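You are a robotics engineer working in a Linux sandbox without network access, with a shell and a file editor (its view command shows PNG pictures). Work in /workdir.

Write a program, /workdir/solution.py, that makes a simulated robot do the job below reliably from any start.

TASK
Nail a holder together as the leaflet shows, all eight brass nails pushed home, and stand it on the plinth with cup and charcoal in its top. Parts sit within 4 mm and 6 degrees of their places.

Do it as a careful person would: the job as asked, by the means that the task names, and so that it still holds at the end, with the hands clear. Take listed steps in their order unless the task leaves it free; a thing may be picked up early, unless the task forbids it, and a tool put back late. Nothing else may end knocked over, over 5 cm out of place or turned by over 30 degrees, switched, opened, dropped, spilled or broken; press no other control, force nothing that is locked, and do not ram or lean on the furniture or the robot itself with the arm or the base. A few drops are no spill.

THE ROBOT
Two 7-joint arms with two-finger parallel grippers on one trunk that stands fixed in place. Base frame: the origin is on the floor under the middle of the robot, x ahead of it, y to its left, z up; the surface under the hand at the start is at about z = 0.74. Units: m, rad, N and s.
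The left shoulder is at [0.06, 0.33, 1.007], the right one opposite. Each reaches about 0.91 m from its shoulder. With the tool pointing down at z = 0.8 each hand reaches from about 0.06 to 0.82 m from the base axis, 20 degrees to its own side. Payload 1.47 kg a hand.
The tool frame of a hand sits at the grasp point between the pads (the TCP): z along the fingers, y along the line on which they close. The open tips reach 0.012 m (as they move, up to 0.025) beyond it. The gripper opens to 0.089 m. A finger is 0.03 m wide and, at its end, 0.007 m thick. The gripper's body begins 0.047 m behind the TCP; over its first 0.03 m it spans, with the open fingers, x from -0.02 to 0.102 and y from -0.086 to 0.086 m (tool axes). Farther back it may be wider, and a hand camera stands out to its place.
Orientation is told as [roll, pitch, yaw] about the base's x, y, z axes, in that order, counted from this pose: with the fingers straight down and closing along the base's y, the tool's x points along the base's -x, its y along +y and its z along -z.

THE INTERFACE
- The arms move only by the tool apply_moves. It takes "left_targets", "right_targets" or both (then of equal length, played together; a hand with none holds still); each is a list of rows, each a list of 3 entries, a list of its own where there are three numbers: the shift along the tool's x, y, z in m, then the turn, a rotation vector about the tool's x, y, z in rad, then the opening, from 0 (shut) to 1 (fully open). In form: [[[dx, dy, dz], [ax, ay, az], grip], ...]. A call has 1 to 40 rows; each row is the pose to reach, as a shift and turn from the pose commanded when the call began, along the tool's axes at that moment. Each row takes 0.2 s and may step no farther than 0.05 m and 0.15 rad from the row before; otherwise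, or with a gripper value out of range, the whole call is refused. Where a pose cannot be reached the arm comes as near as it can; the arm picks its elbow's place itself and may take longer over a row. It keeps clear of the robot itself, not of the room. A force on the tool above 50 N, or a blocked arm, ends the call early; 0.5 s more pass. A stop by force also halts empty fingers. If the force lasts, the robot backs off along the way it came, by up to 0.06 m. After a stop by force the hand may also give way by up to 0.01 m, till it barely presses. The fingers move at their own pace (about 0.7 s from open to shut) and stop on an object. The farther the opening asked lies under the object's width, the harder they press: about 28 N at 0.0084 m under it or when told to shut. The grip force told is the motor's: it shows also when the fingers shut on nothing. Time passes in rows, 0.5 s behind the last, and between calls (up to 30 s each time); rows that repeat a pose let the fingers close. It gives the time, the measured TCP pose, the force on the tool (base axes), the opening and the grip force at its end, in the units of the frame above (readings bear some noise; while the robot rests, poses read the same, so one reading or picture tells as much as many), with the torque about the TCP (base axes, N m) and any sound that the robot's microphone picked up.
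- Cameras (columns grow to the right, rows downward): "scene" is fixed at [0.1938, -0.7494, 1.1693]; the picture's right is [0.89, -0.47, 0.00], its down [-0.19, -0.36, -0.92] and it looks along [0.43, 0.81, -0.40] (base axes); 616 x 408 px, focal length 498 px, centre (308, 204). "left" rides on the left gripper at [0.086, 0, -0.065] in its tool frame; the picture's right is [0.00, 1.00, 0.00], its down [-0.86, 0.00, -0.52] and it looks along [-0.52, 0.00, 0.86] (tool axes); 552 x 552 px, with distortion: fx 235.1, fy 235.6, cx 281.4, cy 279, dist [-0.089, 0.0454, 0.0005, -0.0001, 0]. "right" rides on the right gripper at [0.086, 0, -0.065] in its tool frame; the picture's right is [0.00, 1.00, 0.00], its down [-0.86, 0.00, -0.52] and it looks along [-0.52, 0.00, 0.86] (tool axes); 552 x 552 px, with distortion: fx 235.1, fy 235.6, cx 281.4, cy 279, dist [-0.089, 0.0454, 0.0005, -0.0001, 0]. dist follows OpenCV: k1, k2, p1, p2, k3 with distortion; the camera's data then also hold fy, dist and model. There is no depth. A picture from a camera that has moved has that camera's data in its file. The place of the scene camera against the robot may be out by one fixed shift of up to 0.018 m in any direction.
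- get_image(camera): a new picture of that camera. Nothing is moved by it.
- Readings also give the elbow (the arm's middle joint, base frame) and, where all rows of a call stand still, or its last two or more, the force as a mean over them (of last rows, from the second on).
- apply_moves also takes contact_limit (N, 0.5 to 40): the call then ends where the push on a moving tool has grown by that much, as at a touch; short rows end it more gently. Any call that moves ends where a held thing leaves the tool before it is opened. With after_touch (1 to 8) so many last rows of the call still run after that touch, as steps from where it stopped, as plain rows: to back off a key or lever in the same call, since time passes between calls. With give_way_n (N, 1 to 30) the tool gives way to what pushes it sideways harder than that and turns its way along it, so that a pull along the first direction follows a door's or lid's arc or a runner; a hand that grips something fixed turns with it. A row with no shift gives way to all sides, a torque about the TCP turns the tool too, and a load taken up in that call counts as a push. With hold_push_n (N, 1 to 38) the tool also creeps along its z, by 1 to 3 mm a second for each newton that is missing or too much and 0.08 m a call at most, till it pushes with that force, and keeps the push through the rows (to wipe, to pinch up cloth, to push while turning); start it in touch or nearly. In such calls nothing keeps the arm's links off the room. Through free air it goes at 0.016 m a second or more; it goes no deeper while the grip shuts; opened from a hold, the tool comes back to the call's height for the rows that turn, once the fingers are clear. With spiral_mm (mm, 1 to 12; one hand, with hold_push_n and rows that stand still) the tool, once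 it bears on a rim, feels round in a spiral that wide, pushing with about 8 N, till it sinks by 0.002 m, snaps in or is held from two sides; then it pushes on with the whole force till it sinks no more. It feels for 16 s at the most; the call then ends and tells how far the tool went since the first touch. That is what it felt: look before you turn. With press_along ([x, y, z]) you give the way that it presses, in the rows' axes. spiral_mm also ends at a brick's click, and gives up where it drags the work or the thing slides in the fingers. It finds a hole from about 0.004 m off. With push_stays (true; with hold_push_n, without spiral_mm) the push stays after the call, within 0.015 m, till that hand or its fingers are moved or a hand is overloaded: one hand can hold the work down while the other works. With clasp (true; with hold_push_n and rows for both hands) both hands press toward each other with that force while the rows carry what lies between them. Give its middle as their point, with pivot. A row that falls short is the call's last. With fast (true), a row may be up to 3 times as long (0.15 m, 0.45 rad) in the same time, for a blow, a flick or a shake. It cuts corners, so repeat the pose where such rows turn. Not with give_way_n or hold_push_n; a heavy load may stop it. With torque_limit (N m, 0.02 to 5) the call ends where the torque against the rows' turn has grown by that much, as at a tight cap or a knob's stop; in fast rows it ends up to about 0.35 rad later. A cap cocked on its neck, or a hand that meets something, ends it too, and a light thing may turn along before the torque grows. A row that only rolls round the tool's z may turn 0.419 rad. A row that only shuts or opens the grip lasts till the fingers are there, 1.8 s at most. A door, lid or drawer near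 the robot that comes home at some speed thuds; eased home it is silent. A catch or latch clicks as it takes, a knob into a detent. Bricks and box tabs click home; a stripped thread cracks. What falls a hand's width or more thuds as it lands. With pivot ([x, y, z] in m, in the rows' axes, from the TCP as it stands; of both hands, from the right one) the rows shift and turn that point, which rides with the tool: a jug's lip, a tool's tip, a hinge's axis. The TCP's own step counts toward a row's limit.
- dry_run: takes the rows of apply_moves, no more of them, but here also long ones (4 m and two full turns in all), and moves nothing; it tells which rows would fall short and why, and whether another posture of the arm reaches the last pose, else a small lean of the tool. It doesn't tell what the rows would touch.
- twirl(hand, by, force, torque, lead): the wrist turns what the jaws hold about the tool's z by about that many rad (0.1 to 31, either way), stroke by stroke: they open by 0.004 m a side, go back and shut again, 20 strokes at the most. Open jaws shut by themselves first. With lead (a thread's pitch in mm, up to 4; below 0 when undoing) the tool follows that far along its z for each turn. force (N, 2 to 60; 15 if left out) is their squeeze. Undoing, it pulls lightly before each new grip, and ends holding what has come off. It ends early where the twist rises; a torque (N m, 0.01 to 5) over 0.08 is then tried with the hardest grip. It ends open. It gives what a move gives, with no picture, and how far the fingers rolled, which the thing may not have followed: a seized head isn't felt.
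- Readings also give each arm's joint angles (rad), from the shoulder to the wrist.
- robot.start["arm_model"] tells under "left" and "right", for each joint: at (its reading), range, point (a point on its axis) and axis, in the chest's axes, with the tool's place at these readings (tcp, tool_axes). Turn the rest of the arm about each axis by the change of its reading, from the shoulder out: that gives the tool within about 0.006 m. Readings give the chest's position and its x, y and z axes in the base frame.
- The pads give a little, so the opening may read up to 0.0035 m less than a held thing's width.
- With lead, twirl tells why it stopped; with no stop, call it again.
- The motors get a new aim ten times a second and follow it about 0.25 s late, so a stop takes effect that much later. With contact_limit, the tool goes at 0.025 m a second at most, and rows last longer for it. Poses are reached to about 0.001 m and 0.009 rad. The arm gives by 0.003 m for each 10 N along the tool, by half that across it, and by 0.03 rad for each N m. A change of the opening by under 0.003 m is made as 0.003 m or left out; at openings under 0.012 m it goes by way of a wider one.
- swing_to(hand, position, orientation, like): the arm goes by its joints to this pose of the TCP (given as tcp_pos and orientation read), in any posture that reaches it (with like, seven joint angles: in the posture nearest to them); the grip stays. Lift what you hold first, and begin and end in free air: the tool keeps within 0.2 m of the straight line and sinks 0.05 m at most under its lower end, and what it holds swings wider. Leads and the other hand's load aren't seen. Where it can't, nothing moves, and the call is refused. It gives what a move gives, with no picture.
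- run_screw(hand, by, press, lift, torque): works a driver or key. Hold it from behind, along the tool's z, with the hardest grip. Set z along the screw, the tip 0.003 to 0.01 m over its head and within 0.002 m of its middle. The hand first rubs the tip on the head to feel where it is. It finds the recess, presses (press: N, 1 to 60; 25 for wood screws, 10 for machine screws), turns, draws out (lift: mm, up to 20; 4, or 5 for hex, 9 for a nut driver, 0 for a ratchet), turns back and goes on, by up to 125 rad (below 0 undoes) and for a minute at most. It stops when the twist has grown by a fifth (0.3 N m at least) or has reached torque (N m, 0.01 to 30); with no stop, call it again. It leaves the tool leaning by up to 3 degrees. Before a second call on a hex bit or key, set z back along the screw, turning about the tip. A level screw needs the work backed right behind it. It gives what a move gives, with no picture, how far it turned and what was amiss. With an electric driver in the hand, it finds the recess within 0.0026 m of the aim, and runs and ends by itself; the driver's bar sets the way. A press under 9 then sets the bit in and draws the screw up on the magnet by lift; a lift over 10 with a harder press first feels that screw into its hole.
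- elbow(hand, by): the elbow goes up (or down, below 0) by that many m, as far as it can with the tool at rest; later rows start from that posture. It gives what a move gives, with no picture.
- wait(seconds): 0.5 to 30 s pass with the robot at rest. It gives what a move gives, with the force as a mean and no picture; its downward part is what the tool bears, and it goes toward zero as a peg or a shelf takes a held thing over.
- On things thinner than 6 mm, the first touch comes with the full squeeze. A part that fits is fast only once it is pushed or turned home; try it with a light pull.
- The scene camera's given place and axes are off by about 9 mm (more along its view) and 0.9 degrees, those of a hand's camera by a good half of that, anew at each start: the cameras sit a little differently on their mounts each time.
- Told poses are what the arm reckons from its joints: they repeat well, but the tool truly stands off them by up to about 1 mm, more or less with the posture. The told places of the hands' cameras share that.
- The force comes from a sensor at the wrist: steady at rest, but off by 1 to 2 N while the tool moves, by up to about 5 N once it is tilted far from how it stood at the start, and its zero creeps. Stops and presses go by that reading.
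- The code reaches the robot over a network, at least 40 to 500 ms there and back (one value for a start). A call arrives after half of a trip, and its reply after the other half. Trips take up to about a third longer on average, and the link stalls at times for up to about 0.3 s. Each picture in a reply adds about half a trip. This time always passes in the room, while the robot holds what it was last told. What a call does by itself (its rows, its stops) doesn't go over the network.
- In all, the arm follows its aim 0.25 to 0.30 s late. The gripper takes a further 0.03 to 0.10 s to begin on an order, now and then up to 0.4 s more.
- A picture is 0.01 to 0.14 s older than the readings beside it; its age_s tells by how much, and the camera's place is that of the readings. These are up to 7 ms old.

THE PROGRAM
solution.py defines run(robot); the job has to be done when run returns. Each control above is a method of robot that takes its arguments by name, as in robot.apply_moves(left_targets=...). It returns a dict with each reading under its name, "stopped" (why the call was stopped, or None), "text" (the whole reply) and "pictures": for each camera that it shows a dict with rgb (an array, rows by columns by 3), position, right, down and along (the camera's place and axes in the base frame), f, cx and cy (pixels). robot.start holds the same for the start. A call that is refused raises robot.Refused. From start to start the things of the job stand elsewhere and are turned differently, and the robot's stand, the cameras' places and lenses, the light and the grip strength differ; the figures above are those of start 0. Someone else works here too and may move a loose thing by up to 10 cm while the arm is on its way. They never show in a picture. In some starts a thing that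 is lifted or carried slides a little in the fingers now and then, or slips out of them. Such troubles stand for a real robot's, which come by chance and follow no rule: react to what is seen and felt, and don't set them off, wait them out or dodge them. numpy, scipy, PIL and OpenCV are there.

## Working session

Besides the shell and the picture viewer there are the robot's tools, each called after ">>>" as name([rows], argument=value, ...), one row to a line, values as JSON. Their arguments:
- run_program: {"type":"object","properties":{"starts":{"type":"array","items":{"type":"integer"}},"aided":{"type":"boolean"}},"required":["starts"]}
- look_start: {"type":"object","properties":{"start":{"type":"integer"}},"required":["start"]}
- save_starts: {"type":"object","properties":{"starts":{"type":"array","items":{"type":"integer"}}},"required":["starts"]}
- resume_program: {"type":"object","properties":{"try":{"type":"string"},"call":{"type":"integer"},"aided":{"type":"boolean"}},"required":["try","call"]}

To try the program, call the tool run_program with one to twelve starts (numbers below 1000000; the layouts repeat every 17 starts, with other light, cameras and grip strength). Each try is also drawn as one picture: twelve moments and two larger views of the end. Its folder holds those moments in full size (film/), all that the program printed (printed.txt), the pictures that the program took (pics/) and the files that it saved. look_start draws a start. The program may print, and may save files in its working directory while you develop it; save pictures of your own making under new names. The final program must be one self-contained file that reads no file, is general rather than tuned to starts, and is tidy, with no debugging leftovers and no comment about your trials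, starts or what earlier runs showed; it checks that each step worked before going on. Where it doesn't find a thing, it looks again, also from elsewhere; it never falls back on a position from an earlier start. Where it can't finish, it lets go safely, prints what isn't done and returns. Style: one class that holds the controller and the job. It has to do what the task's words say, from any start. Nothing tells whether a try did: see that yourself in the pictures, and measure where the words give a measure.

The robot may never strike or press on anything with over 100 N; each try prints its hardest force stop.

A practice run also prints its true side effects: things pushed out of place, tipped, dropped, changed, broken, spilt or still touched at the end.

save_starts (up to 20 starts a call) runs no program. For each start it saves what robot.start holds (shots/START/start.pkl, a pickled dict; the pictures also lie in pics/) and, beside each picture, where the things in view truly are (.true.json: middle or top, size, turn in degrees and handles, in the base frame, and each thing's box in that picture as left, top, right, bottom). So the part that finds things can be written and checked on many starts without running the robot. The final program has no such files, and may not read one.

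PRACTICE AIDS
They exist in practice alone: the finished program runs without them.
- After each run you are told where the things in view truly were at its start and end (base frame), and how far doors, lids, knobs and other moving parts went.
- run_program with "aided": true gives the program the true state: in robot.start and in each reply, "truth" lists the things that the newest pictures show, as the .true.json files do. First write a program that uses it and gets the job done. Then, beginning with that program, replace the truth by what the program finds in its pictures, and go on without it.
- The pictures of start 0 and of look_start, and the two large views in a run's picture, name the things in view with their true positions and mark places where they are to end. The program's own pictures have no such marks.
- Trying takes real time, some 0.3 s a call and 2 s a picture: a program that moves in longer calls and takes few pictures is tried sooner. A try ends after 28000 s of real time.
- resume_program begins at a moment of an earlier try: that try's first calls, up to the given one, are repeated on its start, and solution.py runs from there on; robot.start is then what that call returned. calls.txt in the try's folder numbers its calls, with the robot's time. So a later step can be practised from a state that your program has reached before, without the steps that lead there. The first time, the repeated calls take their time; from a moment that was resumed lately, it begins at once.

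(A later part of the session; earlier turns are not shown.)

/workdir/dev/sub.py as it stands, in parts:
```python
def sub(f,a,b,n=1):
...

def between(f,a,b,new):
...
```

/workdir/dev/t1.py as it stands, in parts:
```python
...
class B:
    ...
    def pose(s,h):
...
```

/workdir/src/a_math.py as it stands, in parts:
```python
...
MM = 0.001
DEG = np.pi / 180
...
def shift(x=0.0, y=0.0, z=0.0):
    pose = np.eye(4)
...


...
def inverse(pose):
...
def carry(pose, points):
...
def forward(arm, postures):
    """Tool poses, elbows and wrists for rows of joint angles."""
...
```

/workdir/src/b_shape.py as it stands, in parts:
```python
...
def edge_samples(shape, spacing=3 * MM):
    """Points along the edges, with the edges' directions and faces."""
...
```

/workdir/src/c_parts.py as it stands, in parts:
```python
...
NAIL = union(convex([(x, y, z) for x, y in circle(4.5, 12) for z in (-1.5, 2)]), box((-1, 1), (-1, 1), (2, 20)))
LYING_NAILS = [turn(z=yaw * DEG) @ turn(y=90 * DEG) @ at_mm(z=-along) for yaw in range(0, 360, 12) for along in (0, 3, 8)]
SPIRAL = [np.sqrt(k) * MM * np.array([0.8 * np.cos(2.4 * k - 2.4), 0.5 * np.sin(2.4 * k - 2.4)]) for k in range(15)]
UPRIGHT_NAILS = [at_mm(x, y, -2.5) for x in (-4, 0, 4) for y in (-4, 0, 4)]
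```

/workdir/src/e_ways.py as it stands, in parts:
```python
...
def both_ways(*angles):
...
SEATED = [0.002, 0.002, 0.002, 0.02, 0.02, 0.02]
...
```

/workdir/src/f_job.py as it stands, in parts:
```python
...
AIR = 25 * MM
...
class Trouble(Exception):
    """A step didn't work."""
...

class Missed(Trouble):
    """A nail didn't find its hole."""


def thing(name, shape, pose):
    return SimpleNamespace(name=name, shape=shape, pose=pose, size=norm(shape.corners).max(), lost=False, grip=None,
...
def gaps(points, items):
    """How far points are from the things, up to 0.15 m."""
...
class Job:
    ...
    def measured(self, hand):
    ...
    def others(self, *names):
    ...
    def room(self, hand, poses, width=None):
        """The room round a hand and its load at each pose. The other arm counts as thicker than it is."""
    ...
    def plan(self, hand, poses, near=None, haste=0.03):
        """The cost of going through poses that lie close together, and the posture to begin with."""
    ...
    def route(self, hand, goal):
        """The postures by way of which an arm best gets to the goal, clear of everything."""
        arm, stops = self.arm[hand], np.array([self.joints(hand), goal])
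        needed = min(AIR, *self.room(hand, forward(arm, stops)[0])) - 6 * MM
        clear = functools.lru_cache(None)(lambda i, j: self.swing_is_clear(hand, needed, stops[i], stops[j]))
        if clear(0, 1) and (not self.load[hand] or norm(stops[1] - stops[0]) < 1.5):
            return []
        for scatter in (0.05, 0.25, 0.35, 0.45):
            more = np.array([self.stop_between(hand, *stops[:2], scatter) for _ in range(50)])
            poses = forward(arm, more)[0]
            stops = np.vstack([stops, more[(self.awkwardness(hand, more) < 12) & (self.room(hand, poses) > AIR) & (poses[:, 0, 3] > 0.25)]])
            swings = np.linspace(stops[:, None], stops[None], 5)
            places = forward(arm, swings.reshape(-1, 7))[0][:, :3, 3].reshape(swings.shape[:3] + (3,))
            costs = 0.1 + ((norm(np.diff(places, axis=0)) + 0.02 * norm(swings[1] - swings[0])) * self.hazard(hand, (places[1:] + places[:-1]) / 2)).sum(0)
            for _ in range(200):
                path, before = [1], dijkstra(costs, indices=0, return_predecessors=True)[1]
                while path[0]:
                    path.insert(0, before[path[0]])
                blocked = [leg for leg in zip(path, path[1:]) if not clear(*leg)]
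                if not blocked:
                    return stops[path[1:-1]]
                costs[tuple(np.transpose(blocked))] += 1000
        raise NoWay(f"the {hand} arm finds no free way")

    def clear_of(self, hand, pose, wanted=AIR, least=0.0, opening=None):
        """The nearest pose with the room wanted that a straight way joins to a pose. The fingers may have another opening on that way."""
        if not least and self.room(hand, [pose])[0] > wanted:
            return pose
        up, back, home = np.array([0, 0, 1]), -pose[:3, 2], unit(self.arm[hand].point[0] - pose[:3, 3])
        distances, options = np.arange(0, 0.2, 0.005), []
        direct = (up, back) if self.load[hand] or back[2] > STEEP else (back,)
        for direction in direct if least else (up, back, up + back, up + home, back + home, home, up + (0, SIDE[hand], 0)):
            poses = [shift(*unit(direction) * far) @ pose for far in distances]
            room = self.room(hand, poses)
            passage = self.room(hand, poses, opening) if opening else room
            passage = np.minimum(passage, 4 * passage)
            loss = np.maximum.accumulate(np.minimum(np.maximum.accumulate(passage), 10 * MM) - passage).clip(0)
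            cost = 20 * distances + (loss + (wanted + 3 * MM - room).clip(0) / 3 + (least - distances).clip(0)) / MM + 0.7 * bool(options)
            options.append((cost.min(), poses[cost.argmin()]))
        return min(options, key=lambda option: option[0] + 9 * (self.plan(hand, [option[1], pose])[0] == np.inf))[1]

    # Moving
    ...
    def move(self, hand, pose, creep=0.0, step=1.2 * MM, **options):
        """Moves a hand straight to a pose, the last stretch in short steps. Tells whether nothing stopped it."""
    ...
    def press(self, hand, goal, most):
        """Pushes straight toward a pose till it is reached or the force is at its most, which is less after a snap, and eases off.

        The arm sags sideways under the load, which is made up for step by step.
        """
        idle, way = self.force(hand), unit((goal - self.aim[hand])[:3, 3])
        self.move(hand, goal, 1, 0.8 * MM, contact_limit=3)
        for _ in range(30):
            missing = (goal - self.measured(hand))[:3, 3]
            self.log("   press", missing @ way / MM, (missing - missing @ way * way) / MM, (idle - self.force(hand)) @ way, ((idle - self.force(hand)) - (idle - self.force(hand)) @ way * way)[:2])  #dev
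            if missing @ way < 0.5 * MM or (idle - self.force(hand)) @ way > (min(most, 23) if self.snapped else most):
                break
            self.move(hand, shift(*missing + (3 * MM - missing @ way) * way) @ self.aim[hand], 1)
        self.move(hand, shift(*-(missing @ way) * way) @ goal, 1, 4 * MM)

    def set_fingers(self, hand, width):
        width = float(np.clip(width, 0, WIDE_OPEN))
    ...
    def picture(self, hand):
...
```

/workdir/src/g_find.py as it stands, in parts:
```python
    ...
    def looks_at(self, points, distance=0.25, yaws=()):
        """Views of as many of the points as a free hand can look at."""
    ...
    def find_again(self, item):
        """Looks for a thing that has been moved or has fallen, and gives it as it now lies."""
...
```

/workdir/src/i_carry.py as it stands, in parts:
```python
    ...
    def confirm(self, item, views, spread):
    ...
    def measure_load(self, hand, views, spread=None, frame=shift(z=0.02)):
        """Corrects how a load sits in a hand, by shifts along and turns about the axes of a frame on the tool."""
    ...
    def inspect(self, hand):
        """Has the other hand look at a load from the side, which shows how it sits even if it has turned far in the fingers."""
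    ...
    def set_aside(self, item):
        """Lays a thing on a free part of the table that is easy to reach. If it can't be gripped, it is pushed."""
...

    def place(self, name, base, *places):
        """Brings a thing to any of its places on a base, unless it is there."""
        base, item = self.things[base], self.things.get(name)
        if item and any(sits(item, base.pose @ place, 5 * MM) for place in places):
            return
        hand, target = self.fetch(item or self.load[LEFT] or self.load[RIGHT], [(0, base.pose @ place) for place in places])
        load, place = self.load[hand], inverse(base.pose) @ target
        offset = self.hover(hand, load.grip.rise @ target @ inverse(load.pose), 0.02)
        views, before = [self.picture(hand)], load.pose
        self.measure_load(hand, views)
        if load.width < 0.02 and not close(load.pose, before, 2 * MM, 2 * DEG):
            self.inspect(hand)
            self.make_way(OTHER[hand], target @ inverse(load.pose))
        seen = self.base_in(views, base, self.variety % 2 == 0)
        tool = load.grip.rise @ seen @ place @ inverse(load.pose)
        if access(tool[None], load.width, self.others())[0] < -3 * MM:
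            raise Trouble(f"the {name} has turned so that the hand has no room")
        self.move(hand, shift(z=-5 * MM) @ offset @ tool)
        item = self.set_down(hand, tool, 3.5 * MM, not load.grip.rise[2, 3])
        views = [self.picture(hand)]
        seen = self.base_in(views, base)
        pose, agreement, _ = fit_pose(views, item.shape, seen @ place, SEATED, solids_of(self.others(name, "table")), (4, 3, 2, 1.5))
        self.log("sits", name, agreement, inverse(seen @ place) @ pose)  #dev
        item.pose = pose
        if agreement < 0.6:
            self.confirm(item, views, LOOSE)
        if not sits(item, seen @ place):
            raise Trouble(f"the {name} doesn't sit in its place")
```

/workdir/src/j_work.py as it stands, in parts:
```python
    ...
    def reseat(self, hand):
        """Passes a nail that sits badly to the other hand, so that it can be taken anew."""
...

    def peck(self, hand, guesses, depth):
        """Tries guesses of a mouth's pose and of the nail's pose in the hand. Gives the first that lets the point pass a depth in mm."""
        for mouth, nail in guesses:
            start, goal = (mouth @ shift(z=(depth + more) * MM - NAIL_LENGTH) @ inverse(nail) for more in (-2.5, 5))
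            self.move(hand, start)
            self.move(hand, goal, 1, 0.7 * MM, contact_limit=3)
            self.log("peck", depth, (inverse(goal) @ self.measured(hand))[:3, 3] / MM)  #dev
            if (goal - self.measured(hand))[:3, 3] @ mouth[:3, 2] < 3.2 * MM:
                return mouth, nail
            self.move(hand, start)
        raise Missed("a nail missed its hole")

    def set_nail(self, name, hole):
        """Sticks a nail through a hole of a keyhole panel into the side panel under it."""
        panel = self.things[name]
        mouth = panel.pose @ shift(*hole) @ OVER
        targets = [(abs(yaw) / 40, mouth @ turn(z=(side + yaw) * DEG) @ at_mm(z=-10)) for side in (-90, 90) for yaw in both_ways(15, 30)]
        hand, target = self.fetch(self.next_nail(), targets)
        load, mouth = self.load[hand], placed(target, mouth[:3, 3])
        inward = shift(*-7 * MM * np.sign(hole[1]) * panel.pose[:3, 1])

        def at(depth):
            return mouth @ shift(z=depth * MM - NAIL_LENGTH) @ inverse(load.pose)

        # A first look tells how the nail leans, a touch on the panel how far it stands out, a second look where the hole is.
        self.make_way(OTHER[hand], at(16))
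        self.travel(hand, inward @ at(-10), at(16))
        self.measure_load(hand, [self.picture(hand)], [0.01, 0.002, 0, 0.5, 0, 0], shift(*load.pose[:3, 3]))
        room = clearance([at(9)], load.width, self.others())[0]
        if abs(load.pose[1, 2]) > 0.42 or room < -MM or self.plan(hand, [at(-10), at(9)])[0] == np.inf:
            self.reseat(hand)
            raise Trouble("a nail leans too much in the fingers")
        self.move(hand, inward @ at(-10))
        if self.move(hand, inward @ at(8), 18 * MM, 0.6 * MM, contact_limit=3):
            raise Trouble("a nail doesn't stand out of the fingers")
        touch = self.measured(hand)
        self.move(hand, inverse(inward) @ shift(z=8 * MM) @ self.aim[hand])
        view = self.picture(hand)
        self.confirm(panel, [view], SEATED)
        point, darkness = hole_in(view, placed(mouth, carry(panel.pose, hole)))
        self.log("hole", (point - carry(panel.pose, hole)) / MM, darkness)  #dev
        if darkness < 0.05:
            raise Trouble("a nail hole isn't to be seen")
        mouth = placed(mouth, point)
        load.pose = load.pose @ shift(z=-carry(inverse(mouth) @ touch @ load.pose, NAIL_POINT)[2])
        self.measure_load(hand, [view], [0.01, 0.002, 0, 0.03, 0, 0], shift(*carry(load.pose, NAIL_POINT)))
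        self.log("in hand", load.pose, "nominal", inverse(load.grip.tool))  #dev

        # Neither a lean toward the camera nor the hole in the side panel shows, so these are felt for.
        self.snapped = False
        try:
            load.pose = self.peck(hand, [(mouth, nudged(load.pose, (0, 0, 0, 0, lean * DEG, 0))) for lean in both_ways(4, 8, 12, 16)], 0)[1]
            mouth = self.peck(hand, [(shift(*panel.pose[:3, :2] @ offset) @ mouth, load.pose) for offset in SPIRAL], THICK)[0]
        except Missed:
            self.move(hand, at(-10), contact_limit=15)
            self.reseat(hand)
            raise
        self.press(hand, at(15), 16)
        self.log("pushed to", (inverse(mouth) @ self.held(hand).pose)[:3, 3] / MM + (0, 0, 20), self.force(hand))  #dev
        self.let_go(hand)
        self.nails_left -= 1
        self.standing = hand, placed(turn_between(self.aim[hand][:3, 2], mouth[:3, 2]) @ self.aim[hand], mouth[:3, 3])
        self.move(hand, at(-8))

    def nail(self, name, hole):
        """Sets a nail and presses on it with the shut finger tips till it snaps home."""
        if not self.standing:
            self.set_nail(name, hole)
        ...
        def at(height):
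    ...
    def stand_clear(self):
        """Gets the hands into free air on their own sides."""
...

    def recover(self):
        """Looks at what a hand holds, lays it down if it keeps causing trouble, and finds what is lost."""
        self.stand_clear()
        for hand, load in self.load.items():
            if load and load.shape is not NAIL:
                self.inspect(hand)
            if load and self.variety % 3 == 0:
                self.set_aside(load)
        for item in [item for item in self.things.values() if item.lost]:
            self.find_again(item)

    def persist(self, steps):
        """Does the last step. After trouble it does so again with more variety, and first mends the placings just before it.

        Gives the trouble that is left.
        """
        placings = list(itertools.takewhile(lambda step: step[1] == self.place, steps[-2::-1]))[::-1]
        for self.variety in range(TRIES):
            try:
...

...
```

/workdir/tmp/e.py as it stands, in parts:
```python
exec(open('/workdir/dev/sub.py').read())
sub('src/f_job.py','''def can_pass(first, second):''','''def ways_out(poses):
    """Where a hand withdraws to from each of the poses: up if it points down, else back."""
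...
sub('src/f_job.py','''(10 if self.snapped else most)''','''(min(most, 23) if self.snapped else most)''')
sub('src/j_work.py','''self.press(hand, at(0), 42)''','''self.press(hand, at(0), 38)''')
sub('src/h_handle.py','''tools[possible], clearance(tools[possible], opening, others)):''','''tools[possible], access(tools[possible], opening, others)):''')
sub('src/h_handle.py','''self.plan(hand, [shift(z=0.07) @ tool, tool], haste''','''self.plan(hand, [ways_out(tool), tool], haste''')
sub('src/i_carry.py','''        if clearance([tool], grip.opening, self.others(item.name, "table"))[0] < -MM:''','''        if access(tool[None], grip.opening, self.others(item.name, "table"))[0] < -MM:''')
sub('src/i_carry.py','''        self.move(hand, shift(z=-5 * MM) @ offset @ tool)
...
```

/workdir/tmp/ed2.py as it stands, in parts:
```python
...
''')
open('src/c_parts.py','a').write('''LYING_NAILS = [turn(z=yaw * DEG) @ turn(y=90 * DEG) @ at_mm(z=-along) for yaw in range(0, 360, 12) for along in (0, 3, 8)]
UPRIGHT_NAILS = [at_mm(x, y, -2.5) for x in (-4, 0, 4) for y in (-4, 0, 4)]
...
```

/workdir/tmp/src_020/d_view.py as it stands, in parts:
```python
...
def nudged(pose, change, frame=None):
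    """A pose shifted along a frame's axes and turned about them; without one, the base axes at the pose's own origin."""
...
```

```bash
cd /workdir && cat > tmp/e1.py <<'EOF'
exec(open('/workdir/dev/sub.py').read())
sub('src/f_job.py', '''class Missed(Trouble):
    """A nail didn't find its hole."""


''', '')
sub('src/f_job.py', "needed = min(AIR, *self.room(hand, forward(arm, stops)[0])) - 6 * MM", "needed = np.clip(self.room(hand, forward(arm, stops)[0]).min(), 8 * MM, AIR) - 6 * MM")
sub('src/f_job.py', '''            cost = 20 * distances + (loss + (wanted + 3 * MM - room).clip(0) / 3 + (least - distances).clip(0)) / MM + 0.7 * bool(options)
            options.append((cost.min(), poses[cost.argmin()]))
        return min(options, key=lambda option: option[0] + 9 * (self.plan(hand, [option[1], pose])[0] == np.inf))[1]
''', '''            cost = 20 * distances + (loss + (wanted + 3 * MM - room).clip(0) / 3 + (least - distances).clip(0)) / MM + 200 * (room < 9 * MM)
            options.append((cost.min() + 0.7 * bool(options), poses[cost.argmin()]))
        return min(options, key=lambda option: option[0] + 9 * (self.plan(hand, [option[1], pose])[0] == np.inf))[1]
''')
sub('src/f_job.py', '''        The arm sags sideways under the load, which is made up for step by step.
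''', '''        The arm sags sideways under the load, which is made up for step by step. Gives the distance that was left.
''')
sub('src/f_job.py', '''        self.move(hand, shift(*-(missing @ way) * way) @ goal, 1, 4 * MM)
''', '''        self.move(hand, shift(*-(missing @ way) * way) @ goal, 1, 4 * MM)
        return missing @ way
''')
between('src/j_work.py', '    def peck(self', '    def set_nail(', '')
between('src/j_work.py', '        self.snapped = False\n        try:', '        self.press(hand, at(15), 16)', '''        self.snapped = False
        for load.pose in [nudged(load.pose, (0, 0, 0, 0, lean * DEG, 0)) for lean in both_ways(4, 8, 12, 16) + [0]]:
            self.move(hand, at(-2.5))
            self.move(hand, at(5), 1, 0.7 * MM, contact_limit=3)
            self.log("peck", (inverse(at(5)) @ self.measured(hand))[:3, 3] / MM)  #dev
            if (at(5) - self.measured(hand))[:3, 3] @ mouth[:3, 2] < 3.2 * MM:
                break
            self.move(hand, at(-2.5))
        else:
            self.move(hand, at(-10))
            self.reseat(hand)
            raise Trouble("a nail missed its hole")
        for mouth in [shift(*panel.pose[:3, :2] @ offset) @ mouth for offset in SPIRAL]:
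            self.move(hand, at(4))
            if self.press(hand, at(15), 6) < 5.4 * MM:
                break
            self.log("peck again")  #dev
''')
sub('src/c_parts.py', "for k in range(15)]", "for k in (*range(10), 0)]")
sub('src/j_work.py', '''        self.measure_load(hand, [self.picture(hand)], [0.01, 0.002, 0, 0.5, 0, 0], shift(*load.pose[:3, 3]))
''', '''        view = self.picture(hand)
        self.confirm(panel, [view], SEATED)
        self.measure_load(hand, [view], [0.01, 0.002, 0, 0.5, 0, 0], shift(*load.pose[:3, 3]))
''')
sub('src/j_work.py', '''            raise Trouble("a nail doesn't stand out of the fingers")
''', '''            self.move(hand, inward @ at(-10))
            self.reseat(hand)
            raise Trouble("a nail doesn't stand out of the fingers")
''')
between('src/j_work.py', '    def recover(self):', '    def persist(', '''    def find_lost(self):
        for item in [item for item in self.things.values() if item.lost]:
            self.find_again(item)

    def recover(self):
        """Finds what is lost, looks at what a hand holds, and lays that down if it keeps causing trouble."""
        self.stand_clear()
        self.find_lost()
        for hand, load in self.load.items():
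            if load and load.shape is not NAIL:
                self.inspect(hand)
            if load and self.variety % 3 == 0:
                self.find_again(self.set_aside(load))

''')
sub('src/j_work.py', '''    def find_lost(self):
        for item in [item for item in self.things.values() if item.lost]:
            self.find_again(item)

''', '')
sub('src/j_work.py', '''        self.find_lost()
''', '''        for item in [item for item in self.things.values() if item.lost]:
            self.find_again(item)
''')
sub('src/i_carry.py', '''    def place(self, name, base, *places):''', '''    def check_supports(self, load, target):
        """Has the free hand look whether the things that a load is to rest on are still there."""
        outline = carry(target, edge_samples(load.shape, 5 * MM).points)
        supports = [item for item in self.others() if item.kind and item.shape is not NAIL and gaps(outline, [item]).min() < 3 * MM]
        views = self.looks_at([target[:3, 3]] * 2) if supports else []
        for item in supports:
            self.confirm(item, views, SEATED)

    def place(self, name, base, *places):''')
sub('src/i_carry.py', '''        load, place = self.load[hand], inverse(base.pose) @ target
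''', '''        load, place = self.load[hand], inverse(base.pose) @ target
        if self.variety % 3 == 2:
            self.check_supports(load, target)
''')
EOF
python3 tmp/e1.py && python3 dev/build.py dev/x_all.py tmp/tries.py && sed -n '/def set_nail/,/def nail/p' src/j_work.py; cat tmp/tries.py
```

```text
built 2233
unused: []
unknown attrs: []
    def set_nail(self, name, hole):
        """Sticks a nail through a hole of a keyhole panel into the side panel under it."""
        panel = self.things[name]
        mouth = panel.pose @ shift(*hole) @ OVER
        targets = [(abs(yaw) / 40, mouth @ turn(z=(side + yaw) * DEG) @ at_mm(z=-10)) for side in (-90, 90) for yaw in both_ways(15, 30)]
        hand, target = self.fetch(self.next_nail(), targets)
        load, mouth = self.load[hand], placed(target, mouth[:3, 3])
        inward = shift(*-7 * MM * np.sign(hole[1]) * panel.pose[:3, 1])

        def at(depth):
            return mouth @ shift(z=depth * MM - NAIL_LENGTH) @ inverse(load.pose)

        # A first look tells how the nail leans, a touch on the panel how far it stands out, a second look where the hole is.
        self.make_way(OTHER[hand], at(16))
        self.travel(hand, inward @ at(-10), at(16))
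        view = self.picture(hand)
        self.confirm(panel, [view], SEATED)
        self.measure_load(hand, [view], [0.01, 0.002, 0, 0.5, 0, 0], shift(*load.pose[:3, 3]))
        room = clearance([at(9)], load.width, self.others())[0]
        if abs(load.pose[1, 2]) > 0.42 or room < -MM or self.plan(hand, [at(-10), at(9)])[0] == np.inf:
            self.reseat(hand)
            raise Trouble("a nail leans too much in the fingers")
        self.move(hand, inward @ at(-10))
        if self.move(hand, inward @ at(8), 18 * MM, 0.6 * MM, contact_limit=3):
            self.move(hand, inward @ at(-10))
            self.reseat(hand)
            raise Trouble("a nail doesn't stand out of the fingers")
        touch = self.measured(hand)
        self.move(hand, inverse(inward) @ shift(z=8 * MM) @ self.aim[hand])
        view = self.picture(hand)
        self.confirm(panel, [view], SEATED)
        point, darkness = hole_in(view, placed(mouth, carry(panel.pose, hole)))
        self.log("hole", (point - carry(panel.pose, hole)) / MM, darkness)  #dev
        if darkness < 0.05:
            raise Trouble("a nail hole isn't to be seen")
        mouth = placed(mouth, point)
        load.pose = load.pose @ shift(z=-carry(inverse(mouth) @ touch @ load.pose, NAIL_POINT)[2])
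        self.measure_load(hand, [view], [0.01, 0.002, 0, 0.03, 0, 0], shift(*carry(load.pose, NAIL_POINT)))
        self.log("in hand", load.pose, "nominal", inverse(load.grip.tool))  #dev

        # Neither a lean toward the camera nor the hole in the side panel shows, so these are felt for.
        self.snapped = False
        for load.pose in [nudged(load.pose, (0, 0, 0, 0, lean * DEG, 0)) for lean in both_ways(4, 8, 12, 16) + [0]]:
            self.move(hand, at(-2.5))
            self.move(hand, at(5), 1, 0.7 * MM, contact_limit=3)
            self.log("peck", (inverse(at(5)) @ self.measured(hand))[:3, 3] / MM)  #dev
            if (at(5) - self.measured(hand))[:3, 3] @ mouth[:3, 2] < 3.2 * MM:
                break
            self.move(hand, at(-2.5))
        else:
            self.move(hand, at(-10))
            self.reseat(hand)
            raise Trouble("a nail missed its hole")
        for mouth in [shift(*panel.pose[:3, :2] @ offset) @ mouth for offset in SPIRAL]:
            self.move(hand, at(4))
            if self.press(hand, at(15), 6) < 5.4 * MM:
                break
            self.log("peck again")  #dev
        self.press(hand, at(15), 16)
        self.log("pushed to", (inverse(mouth) @ self.held(hand).pose)[:3, 3] / MM + (0, 0, 20), self.force(hand))  #dev
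        self.let_go(hand)
        self.nails_left -= 1
        self.standing = hand, placed(turn_between(self.aim[hand][:3, 2], mouth[:3, 2]) @ self.aim[hand], mouth[:3, 3])
        self.move(hand, at(-8))

    def nail(self, name, hole):
TRIES=6
```

```bash
cd /workdir && cat dev/T; sed -n 1,60p dev/t_end.py; sed -n 1,40p dev/t_clear.py
```

```text
#!/bin/bash
# T script argsA -- argsB : two processes side by side
s=$1; shift; a=(); while [ "$1" != "--" ]; do a+=("$1"); shift; done; shift
OMP_NUM_THREADS=1 python3 $s "${a[@]}" > tmp/a.txt 2>&1 & OMP_NUM_THREADS=1 python3 $s "$@" > tmp/b.txt 2>&1; wait; cat tmp/a.txt tmp/b.txt
exec(open('dev/lib.py').read())
half=turn(z=np.pi)
for s in map(int,sys.argv[1:]):
    self=offline_job(s); T=self.things; J=T['jig'].pose; P=T['plinth'].pose; H=P@ON_PLINTH; out=[]
    def go(name,tg):
        it=T[name]; W=self.ways(it,[(0,p) for p in tg],it.kind.grips,True); K=self.ways(it,[(0,it.pose@t) for t in it.kind.twins],it.kind.grips); C=self.choose(it,[(0,p) for p in tg])
        out.append('%s %s/%s:%s'%(name[:4],'%.1f'%K[0].cost if K else 'NONE','%.1f'%W[0].cost if W else 'NONE','%s%s%.1f'%(C[0].hand[0],C[1].hand[0],C[0].cost+C[1].cost) if C else 'NONE')); it.pose=tg[0]
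    go('side panel 1',[J@BAY_A@SIDE_PLACES[1]]); go('side panel 2',[J@BAY_A@SIDE_PLACES[0]]); go('keyhole panel 1',[J@BAY_A@FACE_PLACE])
    for n in list(T):
        if 'side' in n or n=='keyhole panel 1' or T[n].shape is NAIL: del T[n]
    go('keyhole panel 2',[J@BAY_B@FACE_PLACE]); del T['keyhole panel 2']
    self.note('holder',HOLDER,J@BAY_B); go('holder',[H,P@half@ON_PLINTH]); go('cup',[H@CUP_PLACE,H@CUP_PLACE@half]); go('charcoal',[H@CUP_PLACE@at_mm(z=9),H@CUP_PLACE@half@at_mm(z=9)])
    print(s,(P[:2,3]/MM).round(),round(heading(P)/DEG),' '.join(out),flush=True)
exec(open('/workdir/dev/lib.py').read())
self=restored('runs/026_start24/state0597.pkl')
p=pickle.load(open('runs/026_start24/p080.pkl','rb'))
self.note('holder',HOLDER,p['things']['holder'])
pose=placed(self.aim[RIGHT],np.array([541.0,-346.5,813])*MM)
self.readings['right_width']=0.0887
for d in (np.array([0,0,1]),-pose[:3,2]):
    poses=[shift(*d*f)@pose for f in np.arange(0,0.2,0.005)]
    print((self.room(RIGHT,poses)/MM).round(1))
    print([round(self.plan(RIGHT,[q,pose])[0],1) for q in poses[::2]])
print(eul(self.clear_of(RIGHT,pose,AIR,0.05)))
print(self.arm[RIGHT].range)
```

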